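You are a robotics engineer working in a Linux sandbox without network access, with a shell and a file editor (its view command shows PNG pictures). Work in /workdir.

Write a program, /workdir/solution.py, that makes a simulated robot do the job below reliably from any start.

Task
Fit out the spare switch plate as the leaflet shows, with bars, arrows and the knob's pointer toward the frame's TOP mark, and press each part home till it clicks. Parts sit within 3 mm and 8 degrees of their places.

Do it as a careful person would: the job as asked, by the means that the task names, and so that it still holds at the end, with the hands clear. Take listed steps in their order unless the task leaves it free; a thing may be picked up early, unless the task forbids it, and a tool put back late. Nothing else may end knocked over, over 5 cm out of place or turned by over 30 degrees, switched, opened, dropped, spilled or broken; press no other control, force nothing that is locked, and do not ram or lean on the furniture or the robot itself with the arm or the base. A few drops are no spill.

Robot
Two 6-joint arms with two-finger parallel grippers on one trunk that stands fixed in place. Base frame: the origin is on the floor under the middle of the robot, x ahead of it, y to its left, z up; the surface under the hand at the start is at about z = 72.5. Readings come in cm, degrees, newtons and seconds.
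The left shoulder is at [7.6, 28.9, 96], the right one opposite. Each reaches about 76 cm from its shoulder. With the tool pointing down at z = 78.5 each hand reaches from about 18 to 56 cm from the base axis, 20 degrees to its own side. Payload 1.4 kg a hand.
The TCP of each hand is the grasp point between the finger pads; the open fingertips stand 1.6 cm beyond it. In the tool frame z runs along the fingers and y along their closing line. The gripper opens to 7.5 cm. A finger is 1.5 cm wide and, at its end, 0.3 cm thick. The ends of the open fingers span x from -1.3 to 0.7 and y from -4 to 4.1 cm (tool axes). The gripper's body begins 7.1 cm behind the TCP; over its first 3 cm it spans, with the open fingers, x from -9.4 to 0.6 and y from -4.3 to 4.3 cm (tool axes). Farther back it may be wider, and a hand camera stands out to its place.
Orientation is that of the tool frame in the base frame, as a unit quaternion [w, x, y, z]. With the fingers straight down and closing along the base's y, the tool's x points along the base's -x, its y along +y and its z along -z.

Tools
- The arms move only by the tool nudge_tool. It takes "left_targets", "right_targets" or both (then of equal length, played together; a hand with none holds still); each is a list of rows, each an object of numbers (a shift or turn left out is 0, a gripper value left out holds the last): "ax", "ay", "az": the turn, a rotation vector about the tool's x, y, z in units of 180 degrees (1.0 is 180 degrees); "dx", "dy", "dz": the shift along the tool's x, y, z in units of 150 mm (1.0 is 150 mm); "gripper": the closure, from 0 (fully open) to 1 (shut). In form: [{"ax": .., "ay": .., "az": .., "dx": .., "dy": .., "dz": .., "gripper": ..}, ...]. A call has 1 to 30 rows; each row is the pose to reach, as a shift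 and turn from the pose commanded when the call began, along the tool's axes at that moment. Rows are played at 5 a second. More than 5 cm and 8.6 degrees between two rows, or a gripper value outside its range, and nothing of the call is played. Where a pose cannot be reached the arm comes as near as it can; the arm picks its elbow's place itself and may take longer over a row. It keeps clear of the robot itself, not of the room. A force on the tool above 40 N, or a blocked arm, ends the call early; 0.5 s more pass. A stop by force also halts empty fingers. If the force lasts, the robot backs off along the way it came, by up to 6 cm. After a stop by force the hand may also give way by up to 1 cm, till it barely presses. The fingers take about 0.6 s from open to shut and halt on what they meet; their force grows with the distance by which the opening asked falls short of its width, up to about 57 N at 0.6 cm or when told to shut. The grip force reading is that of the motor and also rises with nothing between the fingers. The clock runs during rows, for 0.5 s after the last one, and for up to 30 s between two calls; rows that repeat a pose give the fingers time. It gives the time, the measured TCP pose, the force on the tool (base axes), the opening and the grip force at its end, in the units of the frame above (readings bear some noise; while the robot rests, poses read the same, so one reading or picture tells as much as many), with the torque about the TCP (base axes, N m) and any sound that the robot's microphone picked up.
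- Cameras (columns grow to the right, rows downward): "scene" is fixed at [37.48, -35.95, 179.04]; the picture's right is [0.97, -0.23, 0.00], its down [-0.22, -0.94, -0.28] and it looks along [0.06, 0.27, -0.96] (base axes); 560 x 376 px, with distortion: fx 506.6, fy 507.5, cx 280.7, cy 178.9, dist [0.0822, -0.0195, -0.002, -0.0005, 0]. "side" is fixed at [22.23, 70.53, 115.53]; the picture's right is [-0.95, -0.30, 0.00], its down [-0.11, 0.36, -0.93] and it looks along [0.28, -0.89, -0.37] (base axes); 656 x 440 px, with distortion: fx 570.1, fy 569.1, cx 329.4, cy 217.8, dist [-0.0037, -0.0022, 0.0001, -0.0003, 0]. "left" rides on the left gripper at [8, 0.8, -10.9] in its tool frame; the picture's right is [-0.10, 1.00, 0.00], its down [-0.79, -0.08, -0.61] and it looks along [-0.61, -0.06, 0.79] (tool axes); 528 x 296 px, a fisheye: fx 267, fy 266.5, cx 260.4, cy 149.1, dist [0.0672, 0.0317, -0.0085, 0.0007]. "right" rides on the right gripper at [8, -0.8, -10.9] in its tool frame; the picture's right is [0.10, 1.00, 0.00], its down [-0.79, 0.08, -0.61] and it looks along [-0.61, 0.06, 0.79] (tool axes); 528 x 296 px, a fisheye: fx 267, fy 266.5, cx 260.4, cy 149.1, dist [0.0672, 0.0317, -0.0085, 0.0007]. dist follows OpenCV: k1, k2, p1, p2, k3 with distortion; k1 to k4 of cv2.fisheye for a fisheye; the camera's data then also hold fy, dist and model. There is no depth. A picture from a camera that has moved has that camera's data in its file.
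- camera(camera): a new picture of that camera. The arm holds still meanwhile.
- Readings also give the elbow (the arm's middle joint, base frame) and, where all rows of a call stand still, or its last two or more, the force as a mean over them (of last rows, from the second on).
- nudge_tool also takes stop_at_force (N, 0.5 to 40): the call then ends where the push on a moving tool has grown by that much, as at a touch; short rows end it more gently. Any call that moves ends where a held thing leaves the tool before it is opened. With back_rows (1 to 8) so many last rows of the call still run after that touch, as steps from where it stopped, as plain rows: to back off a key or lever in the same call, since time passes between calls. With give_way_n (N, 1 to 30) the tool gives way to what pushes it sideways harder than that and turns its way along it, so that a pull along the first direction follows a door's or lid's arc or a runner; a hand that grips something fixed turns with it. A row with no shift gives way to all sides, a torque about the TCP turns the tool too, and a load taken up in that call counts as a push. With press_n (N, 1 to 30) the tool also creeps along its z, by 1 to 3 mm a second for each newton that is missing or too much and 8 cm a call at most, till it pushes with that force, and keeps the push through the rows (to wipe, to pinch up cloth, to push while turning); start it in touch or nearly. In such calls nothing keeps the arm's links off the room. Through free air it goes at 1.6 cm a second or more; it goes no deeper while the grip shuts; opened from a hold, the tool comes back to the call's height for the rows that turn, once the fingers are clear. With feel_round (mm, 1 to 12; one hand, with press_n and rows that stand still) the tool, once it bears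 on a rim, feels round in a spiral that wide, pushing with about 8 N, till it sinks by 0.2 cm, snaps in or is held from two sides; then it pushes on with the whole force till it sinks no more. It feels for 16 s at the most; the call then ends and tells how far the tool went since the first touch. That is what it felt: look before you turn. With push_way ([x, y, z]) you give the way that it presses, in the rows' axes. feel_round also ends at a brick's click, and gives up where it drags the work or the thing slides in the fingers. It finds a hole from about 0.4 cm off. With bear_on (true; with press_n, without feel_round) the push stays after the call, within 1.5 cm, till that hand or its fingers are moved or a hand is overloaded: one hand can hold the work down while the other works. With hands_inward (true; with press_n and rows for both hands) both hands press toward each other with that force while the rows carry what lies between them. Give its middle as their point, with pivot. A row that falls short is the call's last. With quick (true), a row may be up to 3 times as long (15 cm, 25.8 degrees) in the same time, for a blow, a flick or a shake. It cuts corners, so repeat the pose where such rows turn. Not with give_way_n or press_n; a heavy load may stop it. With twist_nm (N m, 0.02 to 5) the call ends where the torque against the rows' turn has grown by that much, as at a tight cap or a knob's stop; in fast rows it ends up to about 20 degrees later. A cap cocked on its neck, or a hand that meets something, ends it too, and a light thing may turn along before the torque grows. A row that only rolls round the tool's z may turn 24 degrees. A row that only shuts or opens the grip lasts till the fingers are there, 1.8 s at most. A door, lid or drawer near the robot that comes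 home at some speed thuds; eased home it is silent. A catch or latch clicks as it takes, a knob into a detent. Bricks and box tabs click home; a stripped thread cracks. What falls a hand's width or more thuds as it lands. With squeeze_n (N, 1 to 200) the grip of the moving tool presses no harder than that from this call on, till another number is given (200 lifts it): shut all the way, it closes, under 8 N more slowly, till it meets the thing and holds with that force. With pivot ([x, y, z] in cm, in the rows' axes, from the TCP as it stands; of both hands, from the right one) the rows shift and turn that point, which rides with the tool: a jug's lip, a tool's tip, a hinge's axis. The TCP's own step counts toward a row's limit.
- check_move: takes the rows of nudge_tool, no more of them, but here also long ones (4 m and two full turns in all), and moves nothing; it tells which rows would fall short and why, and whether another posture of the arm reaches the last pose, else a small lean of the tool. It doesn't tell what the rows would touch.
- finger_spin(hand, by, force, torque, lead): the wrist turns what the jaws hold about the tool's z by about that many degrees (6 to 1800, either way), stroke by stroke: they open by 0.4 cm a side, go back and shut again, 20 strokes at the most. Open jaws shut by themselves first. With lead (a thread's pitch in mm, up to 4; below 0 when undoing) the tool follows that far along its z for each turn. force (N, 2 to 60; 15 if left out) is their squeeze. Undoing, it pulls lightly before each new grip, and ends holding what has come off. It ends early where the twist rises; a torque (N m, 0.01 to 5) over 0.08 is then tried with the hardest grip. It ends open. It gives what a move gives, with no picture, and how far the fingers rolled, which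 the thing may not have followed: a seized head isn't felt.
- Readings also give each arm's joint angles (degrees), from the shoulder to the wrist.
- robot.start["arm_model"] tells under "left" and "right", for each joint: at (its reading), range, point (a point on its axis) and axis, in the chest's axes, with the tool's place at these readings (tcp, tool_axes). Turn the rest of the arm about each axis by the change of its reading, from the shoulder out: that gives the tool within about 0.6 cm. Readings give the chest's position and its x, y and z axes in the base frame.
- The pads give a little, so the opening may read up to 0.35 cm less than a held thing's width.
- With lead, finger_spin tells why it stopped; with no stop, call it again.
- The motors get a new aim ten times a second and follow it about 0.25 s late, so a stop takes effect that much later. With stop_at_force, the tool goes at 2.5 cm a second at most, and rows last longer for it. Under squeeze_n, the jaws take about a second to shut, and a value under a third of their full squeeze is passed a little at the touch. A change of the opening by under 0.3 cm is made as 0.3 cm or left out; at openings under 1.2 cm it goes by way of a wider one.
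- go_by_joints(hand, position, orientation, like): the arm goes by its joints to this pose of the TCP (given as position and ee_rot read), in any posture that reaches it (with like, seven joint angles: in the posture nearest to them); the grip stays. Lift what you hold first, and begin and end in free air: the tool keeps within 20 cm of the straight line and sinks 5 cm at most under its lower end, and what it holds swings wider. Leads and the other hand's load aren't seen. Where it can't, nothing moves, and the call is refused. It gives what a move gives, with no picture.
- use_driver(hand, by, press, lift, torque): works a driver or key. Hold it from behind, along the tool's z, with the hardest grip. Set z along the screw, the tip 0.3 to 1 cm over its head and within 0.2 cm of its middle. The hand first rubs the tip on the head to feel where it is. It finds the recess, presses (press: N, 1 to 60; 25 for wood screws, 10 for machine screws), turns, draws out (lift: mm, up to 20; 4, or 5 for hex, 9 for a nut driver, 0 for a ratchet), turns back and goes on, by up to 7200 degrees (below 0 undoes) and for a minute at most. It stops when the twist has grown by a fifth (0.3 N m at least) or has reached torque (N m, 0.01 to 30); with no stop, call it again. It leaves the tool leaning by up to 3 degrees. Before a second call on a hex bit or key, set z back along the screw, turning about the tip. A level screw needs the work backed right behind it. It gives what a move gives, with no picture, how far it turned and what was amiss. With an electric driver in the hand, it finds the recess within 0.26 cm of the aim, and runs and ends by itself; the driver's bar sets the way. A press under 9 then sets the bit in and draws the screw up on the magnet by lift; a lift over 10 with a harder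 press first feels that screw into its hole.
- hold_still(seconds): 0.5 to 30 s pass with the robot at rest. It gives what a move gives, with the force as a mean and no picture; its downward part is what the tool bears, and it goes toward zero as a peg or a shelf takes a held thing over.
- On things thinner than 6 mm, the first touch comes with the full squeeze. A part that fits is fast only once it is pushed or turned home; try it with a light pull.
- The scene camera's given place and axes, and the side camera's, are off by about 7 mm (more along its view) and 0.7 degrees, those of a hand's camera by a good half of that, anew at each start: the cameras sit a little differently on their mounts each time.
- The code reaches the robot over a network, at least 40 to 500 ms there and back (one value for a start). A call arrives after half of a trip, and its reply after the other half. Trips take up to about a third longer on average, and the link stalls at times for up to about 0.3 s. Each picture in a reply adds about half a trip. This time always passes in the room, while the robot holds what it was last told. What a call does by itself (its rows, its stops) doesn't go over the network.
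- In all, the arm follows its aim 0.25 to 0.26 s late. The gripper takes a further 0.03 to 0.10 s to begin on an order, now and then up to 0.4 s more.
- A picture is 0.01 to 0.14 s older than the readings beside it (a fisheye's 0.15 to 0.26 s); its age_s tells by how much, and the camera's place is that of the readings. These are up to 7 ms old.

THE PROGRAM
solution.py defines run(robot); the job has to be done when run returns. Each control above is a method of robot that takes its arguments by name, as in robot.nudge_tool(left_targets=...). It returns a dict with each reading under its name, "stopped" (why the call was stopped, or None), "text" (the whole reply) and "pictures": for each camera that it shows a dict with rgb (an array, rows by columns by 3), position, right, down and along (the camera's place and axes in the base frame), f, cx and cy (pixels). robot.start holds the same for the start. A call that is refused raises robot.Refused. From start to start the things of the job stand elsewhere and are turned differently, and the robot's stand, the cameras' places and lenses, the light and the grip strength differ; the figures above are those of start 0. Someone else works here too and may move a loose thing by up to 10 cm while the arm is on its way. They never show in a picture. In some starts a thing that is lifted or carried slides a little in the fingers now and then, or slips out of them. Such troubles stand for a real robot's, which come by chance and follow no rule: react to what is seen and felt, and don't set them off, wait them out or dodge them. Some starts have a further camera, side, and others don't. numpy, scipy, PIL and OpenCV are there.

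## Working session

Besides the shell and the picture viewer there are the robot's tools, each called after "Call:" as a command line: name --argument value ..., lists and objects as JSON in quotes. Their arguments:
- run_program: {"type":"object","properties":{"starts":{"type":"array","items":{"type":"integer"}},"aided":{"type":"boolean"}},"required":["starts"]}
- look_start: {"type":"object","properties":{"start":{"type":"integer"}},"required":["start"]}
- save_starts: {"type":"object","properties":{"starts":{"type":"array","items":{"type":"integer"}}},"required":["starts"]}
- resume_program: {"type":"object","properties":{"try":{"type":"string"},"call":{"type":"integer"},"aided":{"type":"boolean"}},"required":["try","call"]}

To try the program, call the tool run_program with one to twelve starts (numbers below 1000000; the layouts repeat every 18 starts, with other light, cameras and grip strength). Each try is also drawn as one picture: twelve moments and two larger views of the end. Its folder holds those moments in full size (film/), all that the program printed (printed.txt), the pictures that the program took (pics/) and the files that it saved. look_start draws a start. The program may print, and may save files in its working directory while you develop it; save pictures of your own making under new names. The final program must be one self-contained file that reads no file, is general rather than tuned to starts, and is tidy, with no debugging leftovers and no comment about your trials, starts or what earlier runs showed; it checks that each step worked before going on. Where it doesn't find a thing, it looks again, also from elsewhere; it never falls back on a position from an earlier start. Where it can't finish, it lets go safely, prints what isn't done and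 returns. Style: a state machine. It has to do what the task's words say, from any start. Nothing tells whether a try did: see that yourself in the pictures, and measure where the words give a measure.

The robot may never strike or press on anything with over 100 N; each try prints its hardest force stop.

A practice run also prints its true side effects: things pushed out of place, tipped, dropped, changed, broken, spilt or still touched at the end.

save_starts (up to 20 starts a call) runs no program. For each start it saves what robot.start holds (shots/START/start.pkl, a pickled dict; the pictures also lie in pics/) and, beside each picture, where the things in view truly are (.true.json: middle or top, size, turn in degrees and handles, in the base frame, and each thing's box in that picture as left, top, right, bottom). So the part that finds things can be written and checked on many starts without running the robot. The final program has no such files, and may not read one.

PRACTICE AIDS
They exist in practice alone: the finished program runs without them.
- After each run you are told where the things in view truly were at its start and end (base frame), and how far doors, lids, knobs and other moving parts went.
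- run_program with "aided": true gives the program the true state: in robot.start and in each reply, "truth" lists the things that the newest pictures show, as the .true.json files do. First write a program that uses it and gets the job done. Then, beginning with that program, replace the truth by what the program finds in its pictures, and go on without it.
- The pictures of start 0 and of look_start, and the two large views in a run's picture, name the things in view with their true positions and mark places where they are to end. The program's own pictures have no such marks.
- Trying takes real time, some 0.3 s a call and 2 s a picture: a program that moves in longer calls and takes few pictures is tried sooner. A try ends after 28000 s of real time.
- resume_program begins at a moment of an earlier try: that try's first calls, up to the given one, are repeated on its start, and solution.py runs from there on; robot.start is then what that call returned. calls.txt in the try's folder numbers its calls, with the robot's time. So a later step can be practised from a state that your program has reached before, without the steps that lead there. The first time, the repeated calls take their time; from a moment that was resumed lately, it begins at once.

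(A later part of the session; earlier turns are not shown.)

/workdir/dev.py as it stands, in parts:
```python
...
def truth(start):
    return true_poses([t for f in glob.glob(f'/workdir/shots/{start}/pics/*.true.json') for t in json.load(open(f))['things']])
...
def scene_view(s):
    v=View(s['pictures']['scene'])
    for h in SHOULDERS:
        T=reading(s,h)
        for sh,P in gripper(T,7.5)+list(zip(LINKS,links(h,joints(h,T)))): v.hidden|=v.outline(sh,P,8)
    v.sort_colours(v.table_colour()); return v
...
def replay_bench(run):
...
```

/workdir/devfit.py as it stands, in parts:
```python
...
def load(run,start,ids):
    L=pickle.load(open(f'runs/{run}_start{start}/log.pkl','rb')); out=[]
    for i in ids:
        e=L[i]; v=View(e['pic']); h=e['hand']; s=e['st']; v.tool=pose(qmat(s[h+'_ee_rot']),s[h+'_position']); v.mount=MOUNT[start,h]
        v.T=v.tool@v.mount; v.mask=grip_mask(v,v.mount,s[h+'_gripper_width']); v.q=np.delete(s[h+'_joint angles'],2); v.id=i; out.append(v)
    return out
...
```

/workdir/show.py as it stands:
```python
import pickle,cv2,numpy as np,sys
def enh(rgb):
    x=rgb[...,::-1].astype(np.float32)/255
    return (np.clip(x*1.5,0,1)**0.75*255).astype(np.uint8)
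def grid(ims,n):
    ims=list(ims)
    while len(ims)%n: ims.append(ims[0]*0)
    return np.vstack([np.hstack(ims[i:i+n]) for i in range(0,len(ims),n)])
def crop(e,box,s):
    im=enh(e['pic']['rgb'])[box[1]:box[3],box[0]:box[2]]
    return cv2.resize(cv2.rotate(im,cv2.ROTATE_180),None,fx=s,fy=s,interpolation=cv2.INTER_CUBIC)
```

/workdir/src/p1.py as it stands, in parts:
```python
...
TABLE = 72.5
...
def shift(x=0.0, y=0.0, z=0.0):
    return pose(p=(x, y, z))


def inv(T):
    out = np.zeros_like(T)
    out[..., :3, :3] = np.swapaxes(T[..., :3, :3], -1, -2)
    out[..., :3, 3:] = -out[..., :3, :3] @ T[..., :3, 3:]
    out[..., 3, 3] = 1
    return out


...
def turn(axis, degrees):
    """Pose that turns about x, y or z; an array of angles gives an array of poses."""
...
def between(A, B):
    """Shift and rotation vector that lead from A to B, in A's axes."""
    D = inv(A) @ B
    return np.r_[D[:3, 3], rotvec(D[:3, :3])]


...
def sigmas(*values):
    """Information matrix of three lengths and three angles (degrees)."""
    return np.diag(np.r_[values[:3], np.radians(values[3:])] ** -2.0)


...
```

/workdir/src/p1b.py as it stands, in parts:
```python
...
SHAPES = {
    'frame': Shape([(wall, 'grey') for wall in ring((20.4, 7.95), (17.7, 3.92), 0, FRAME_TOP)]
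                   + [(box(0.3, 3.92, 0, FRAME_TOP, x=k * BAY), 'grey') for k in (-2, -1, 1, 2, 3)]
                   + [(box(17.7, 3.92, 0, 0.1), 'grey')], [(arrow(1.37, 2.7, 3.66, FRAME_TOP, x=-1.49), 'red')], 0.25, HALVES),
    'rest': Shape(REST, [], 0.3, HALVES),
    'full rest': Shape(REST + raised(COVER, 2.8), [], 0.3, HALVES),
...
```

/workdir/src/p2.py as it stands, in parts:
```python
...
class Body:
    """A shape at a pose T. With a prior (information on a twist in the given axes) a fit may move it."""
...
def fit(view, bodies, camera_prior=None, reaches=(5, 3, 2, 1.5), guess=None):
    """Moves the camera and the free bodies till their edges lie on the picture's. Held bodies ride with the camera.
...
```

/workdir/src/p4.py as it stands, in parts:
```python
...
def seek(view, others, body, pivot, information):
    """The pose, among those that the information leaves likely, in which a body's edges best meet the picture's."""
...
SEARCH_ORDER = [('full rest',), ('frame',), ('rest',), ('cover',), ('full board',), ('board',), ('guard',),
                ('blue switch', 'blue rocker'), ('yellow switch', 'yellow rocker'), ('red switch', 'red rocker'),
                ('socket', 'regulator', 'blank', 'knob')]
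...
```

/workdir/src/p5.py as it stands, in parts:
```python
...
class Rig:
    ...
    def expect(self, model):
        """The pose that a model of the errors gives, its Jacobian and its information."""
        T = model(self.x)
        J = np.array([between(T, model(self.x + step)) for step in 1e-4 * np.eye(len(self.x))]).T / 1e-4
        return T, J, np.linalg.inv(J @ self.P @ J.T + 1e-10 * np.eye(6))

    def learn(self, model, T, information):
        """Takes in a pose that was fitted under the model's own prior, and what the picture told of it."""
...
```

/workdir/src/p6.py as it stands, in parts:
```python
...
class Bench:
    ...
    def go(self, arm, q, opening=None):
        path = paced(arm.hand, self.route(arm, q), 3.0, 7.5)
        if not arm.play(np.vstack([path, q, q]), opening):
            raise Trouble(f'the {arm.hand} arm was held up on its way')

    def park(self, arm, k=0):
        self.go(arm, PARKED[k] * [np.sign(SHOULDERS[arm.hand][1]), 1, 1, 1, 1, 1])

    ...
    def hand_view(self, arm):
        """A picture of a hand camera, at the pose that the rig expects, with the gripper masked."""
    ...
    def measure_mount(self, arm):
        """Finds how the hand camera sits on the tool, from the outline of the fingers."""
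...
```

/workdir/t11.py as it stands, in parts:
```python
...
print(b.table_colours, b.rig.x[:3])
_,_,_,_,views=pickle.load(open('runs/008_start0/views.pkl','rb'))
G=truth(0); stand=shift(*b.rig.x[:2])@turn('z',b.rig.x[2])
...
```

View /workdir/v/a.png

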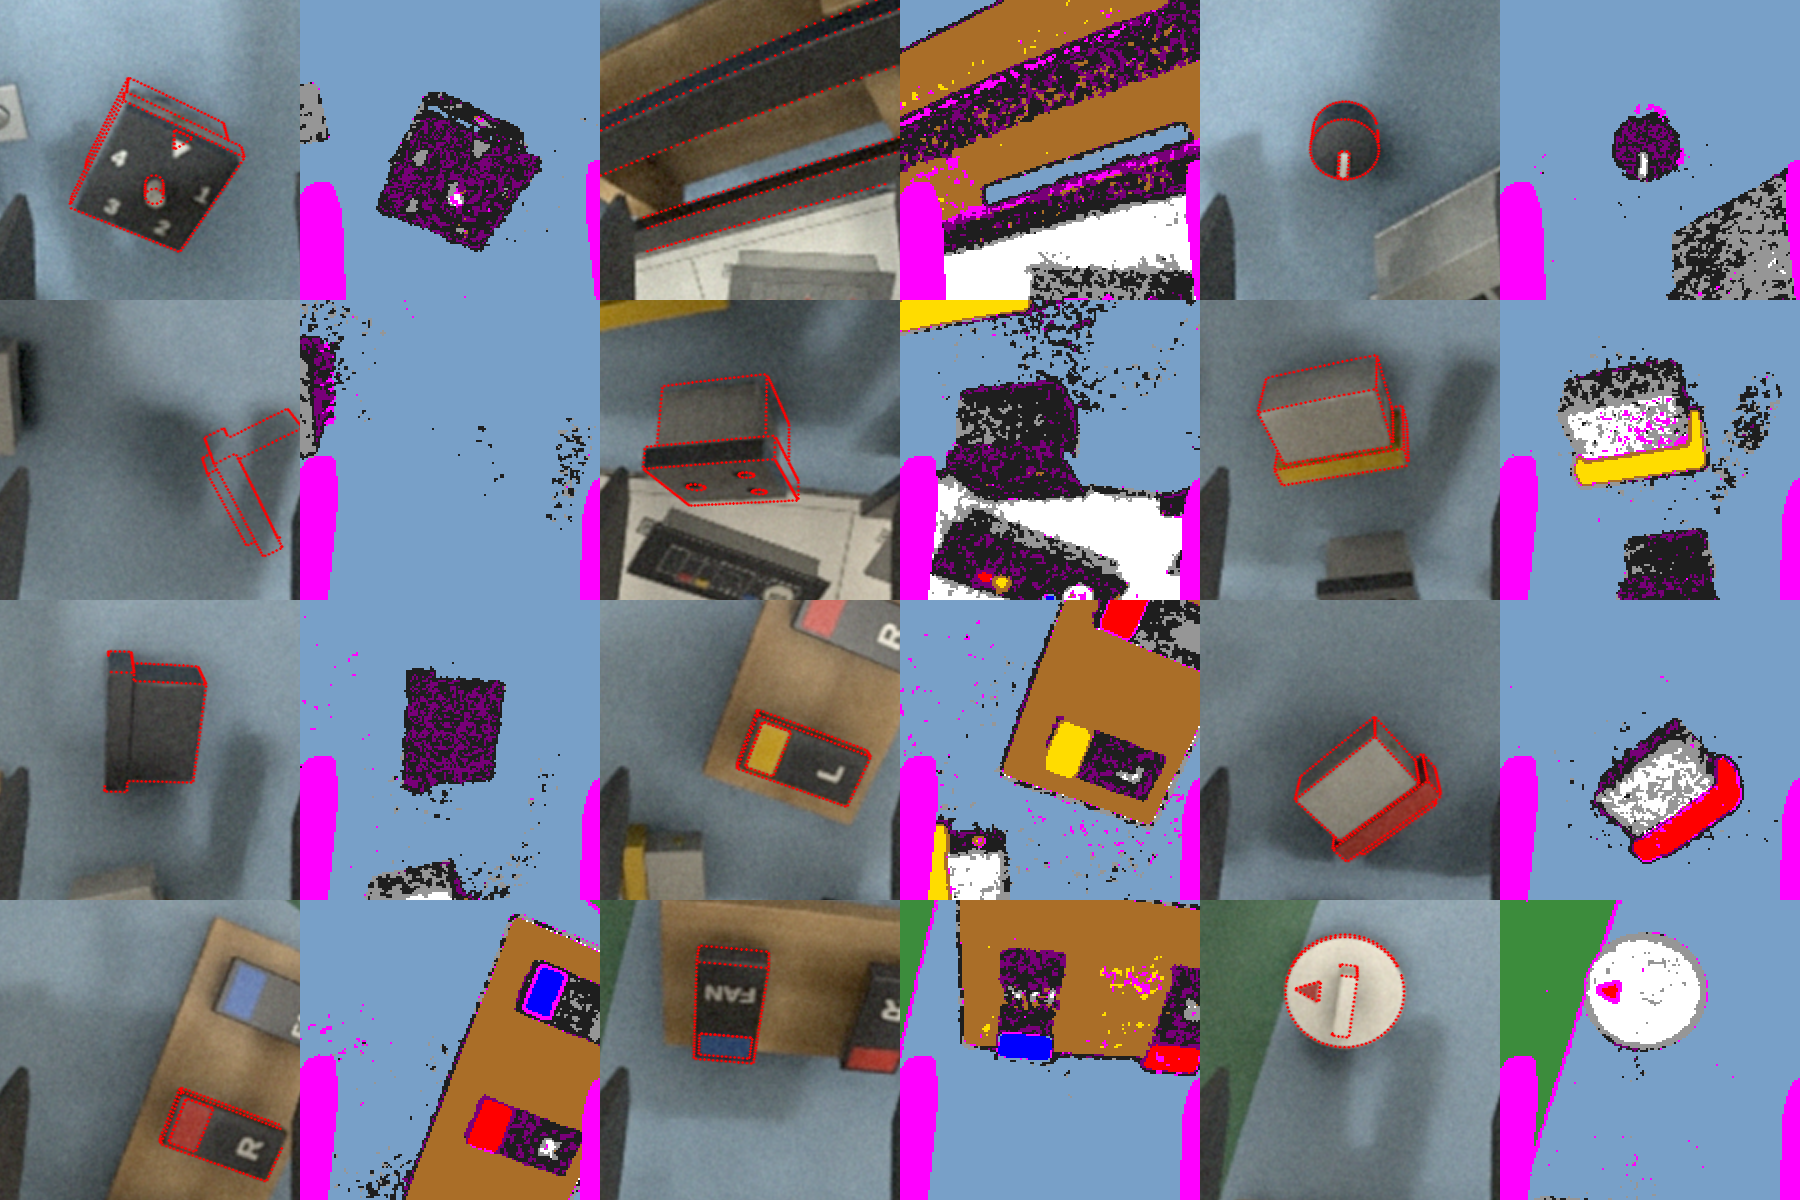

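```bash
cd /workdir; cat > t12.py <<'E'
exec(open('dev.py').read())
from scipy.optimize import least_squares
r,b=replay_bench('008')
for arm in b.arms.values(): b.measure_mount(arm); b.park(arm)
x0=b.rig.x.copy(); P0=b.rig.P.copy()
v=b.scene_view()
G=truth(0); G['frame']=shift(47.97,7.75,TABLE)@turn('z',-90); b.things=dict(G)
b.rig.P[:3,:3]=np.eye(3)*1e-6
hands=['left']*4+['right']*4+[v[1] for v in pickle.load(open('runs/008_start0/views.pkl','rb'))[4]]
names=['frame']*8+[v[0] for v in pickle.load(open('runs/008_start0/views.pkl','rb'))[4]]
data=[];ims=[]
for k,(h,nm) in enumerate(zip(hands,names)):
    arm=b.arms[h]; b.go(); view=b.hand_view(arm)
    if k>=12: G.pop('blue switch',None)
    if nm=='blue switch': G.pop('blue switch',None); nm='frame'
    model=functools.partial(b.rig.camera,h,arm.q); T0,_,prior=b.rig.expect(model)
    weak=sigmas(1,1,1,2,2,2)
    bodies={n:Body(SHAPES[n],T,None if n=='frame' else sigmas(.04,.04,.003,.02,.02,.3)) for n,T in G.items()}
    seen=seek(view,[x for n,x in bodies.items() if n!=nm],bodies[nm],T0,prior/2)
    info=fit(view,list(bodies.values()),weak,(5,4,4,3,2,1.5,1.5),G[nm]@inv(seen)@T0)
    data.append((h,arm.q,view.T,info)); Tm=view.T
    print(k,h,nm,between(T0,view.T)*[1,1,1,57,57,57],'sd',np.sqrt(np.diag(np.linalg.inv(info+weak)))*[1,1,1,57,57,57],[(n,round(float(x.match),2),x.points) for n,x in bodies.items() if x.points>40])
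    view.T=T0; info=fit(view,list(bodies.values()),prior,(2,1.5),Tm); b.rig.learn(model,view.T,info)
pickle.dump((data,x0,P0),open('cam8.pkl','wb'))
print(b.rig.x[3:24],b.rig.x[24:])
E
python3 t12.py
```

```text
0 left frame [ 0.38 -0.18  0.29  0.8   0.11  0.09] sd [0.02 0.03 0.02 0.06 0.05 0.03] [('regulator', 0.43, 210), ('blank', 0.96, 124), ('blue switch', 0.49, 146), ('knob', 0.79, 117), ('cover', 0.98, 198), ('rest', 0.77, 151), ('frame', 0.84, 579)]
1 left frame [-0.08  0.02  0.09  0.45  0.35  0.08] sd [0.02 0.03 0.02 0.08 0.05 0.04] [('cover', 0.85, 290), ('rest', 0.83, 77), ('frame', 0.91, 626)]
2 left frame [ 0.02 -0.04 -0.14  0.   -0.35  0.07] sd [0.02 0.03 0.02 0.08 0.05 0.03] [('socket', 0.88, 311), ('regulator', 0.78, 49), ('blank', 0.92, 135), ('yellow switch', 0.91, 192), ('cover', 0.89, 221), ('rest', 0.7, 57), ('frame', 0.85, 630)]
3 left frame [ 0.04  0.22 -0.33  0.76  0.01 -0.51] sd [0.02 0.02 0.02 0.03 0.04 0.03] [('socket', 0.95, 62), ('regulator', 0.65, 238), ('blue switch', 0.94, 190), ('yellow switch', 0.92, 167), ('red switch', 0.96, 157), ('knob', 0.76, 119), ('cover', 0.78, 385), ('rest', 0.88, 114), ('frame', 0.42, 542)]
4 right frame [ 0.34 -0.94  0.21 -2.14  0.45 -2.31] sd [0.02 0.02 0.02 0.05 0.05 0.03] [('socket', 0.97, 272), ('blank', 0.86, 43), ('yellow switch', 0.88, 164), ('knob', 0.39, 79), ('cover', 0.8, 243), ('rest', 0.67, 84), ('frame', 0.69, 534)]
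5 right frame [ 0.3  -0.25  0.08 -0.67 -0.51 -0.52] sd [0.01 0.02 0.02 0.05 0.04 0.04] [('regulator', 0.37, 153), ('knob', 0.56, 110), ('cover', 0.94, 344), ('rest', 0.91, 162), ('frame', 0.93, 635)]
6 right frame [-0.04  0.39 -0.1   0.86 -0.01 -0.24] sd [0.02 0.02 0.02 0.04 0.04 0.02] [('regulator', 0.7, 276), ('blank', 0.76, 144), ('blue switch', 0.84, 57), ('blue rocker', 0.81, 68), ('yellow rocker', 0.8, 87), ('red rocker', 0.92, 78), ('knob', 0.78, 125), ('cover', 1.0, 415), ('rest', 0.67, 106), ('board', 0.97, 168), ('frame', 0.35, 483)]
7 right frame [ 0.19 -0.34  0.22 -0.63 -0.57 -0.6 ] sd [0.02 0.03 0.02 0.07 0.05 0.04] [('socket', 0.95, 150), ('cover', 0.67, 312), ('rest', 0.84, 98), ('frame', 0.81, 598)]
8 left regulator [-0.37 -0.16 -0.15 -0.75  0.21  0.31] sd [0.03 0.03 0.04 0.09 0.08 0.05] [('regulator', 0.61, 210), ('cover', 0.75, 190), ('rest', 0.92, 109), ('frame', 0.86, 563)]
9 left cover [ 0.13  0.18 -0.08  0.61 -0.18 -0.1 ] sd [0.03 0.02 0.01 0.05 0.04 0.03] [('socket', 0.99, 128), ('yellow switch', 0.93, 214), ('yellow rocker', 0.83, 47), ('cover', 0.94, 530), ('rest', 0.86, 182), ('board', 0.95, 73), ('frame', 0.27, 70)]
10 left knob [ 0.27 -0.08  0.07 -0.37  0.17  0.03] sd [0.02 0.02 0.02 0.06 0.05 0.03] [('blue switch', 0.68, 196), ('red switch', 0.89, 253), ('knob', 0.72, 113), ('cover', 0.88, 216), ('rest', 0.85, 72), ('frame', 0.49, 545)]
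11 right frame [-0.18  0.03 -0.09 -1.05  0.2   1.57] sd [0.09 0.09 0.05 0.17 0.15 0.07] [('blank', 0.43, 68), ('yellow rocker', 0.56, 105), ('red switch', 0.36, 254), ('red rocker', 0.4, 87), ('knob', 0.9, 123), ('board', 0.37, 134)]
12 right socket [-0.48  0.15  0.31 -0.31  2.44  0.94] sd [0.04 0.04 0.03 0.11 0.1  0.04] [('socket', 0.71, 284), ('yellow switch', 0.75, 138), ('yellow rocker', 0.52, 56), ('cover', 0.24, 533), ('rest', 0.65, 175)]
13 right yellow switch [ 0.33  0.47 -0.08  0.54 -0.25 -0.09] sd [0.03 0.02 0.02 0.06 0.06 0.03] [('socket', 0.89, 208), ('blue rocker', 0.65, 69), ('yellow switch', 0.68, 159), ('yellow rocker', 0.66, 195), ('red rocker', 0.92, 134), ('cover', 0.86, 431), ('rest', 0.92, 191), ('board', 0.95, 102), ('frame', 0.34, 85)]
14 right blank [ 0.09  0.18 -0.18 -0.07 -0.24  0.11] sd [0.04 0.03 0.02 0.08 0.07 0.02] [('blank', 0.88, 163), ('blue rocker', 0.88, 104), ('yellow switch', 0.74, 158), ('red rocker', 0.85, 125), ('knob', 0.8, 98), ('rest', 0.93, 55), ('board', 0.97, 115), ('frame', 0.57, 283)]
15 right yellow rocker [-0.14  0.27 -0.14 -0.28  0.1  -0.03] sd [0.04 0.05 0.02 0.13 0.07 0.05] [('socket', 0.91, 262), ('blank', 0.81, 120), ('yellow switch', 0.68, 87), ('yellow rocker', 0.71, 160), ('red switch', 0.99, 109), ('red rocker', 0.92, 122), ('guard', 0.81, 149), ('board', 1.0, 61)]
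16 right red switch [-0.37  0.24 -0.33 -0.46  0.09 -0.25] sd [0.05 0.06 0.04 0.13 0.1  0.07] [('blank', 0.9, 184), ('yellow switch', 0.98, 45), ('red switch', 0.77, 195), ('rest', 0.99, 69), ('frame', 0.57, 60)]
17 right red rocker [-0.14  0.02 -0.17 -0.43  0.1   0.04] sd [0.05 0.11 0.03 0.28 0.12 0.08] [('socket', 0.92, 48), ('blue rocker', 0.74, 122), ('yellow rocker', 0.87, 127), ('red rocker', 0.84, 111), ('guard', 0.82, 136), ('board', 0.95, 79)]
18 right blue rocker [ 0.13  0.19 -0.34  0.27 -0.04  0.04] sd [0.04 0.03 0.03 0.08 0.08 0.04] [('socket', 0.97, 173), ('blank', 0.96, 97), ('blue rocker', 0.89, 154), ('yellow switch', 0.93, 195), ('yellow rocker', 0.85, 129), ('red rocker', 0.68, 184), ('cover', 0.86, 340), ('rest', 0.93, 96), ('board', 0.95, 155)]
19 right guard [-0.02  0.3  -0.02  0.08  0.51 -0.03] sd [0.04 0.05 0.03 0.11 0.08 0.05] [('blank', 0.77, 158), ('blue rocker', 0.86, 103), ('red switch', 0.86, 124), ('red rocker', 0.96, 79), ('guard', 0.93, 112), ('board', 0.9, 126), ('frame', 0.52, 86)]
[ 0.26  0.62  0.1   0.09  0.42  0.16  0.06  0.04  0.14 -0.17 -0.18 -0.04 -0.   -0.   -0.    0.2   0.01  0.02 -0.17  0.15  0.08] [ 0.78  0.37 -0.64 -1.47 -1.18 -1.4  -0.86 -0.24 -0.08 -0.25 -0.03  0.11 -0.   -0.01  0.    0.11 -0.18 -0.16  0.34  0.35 -0.03]
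```

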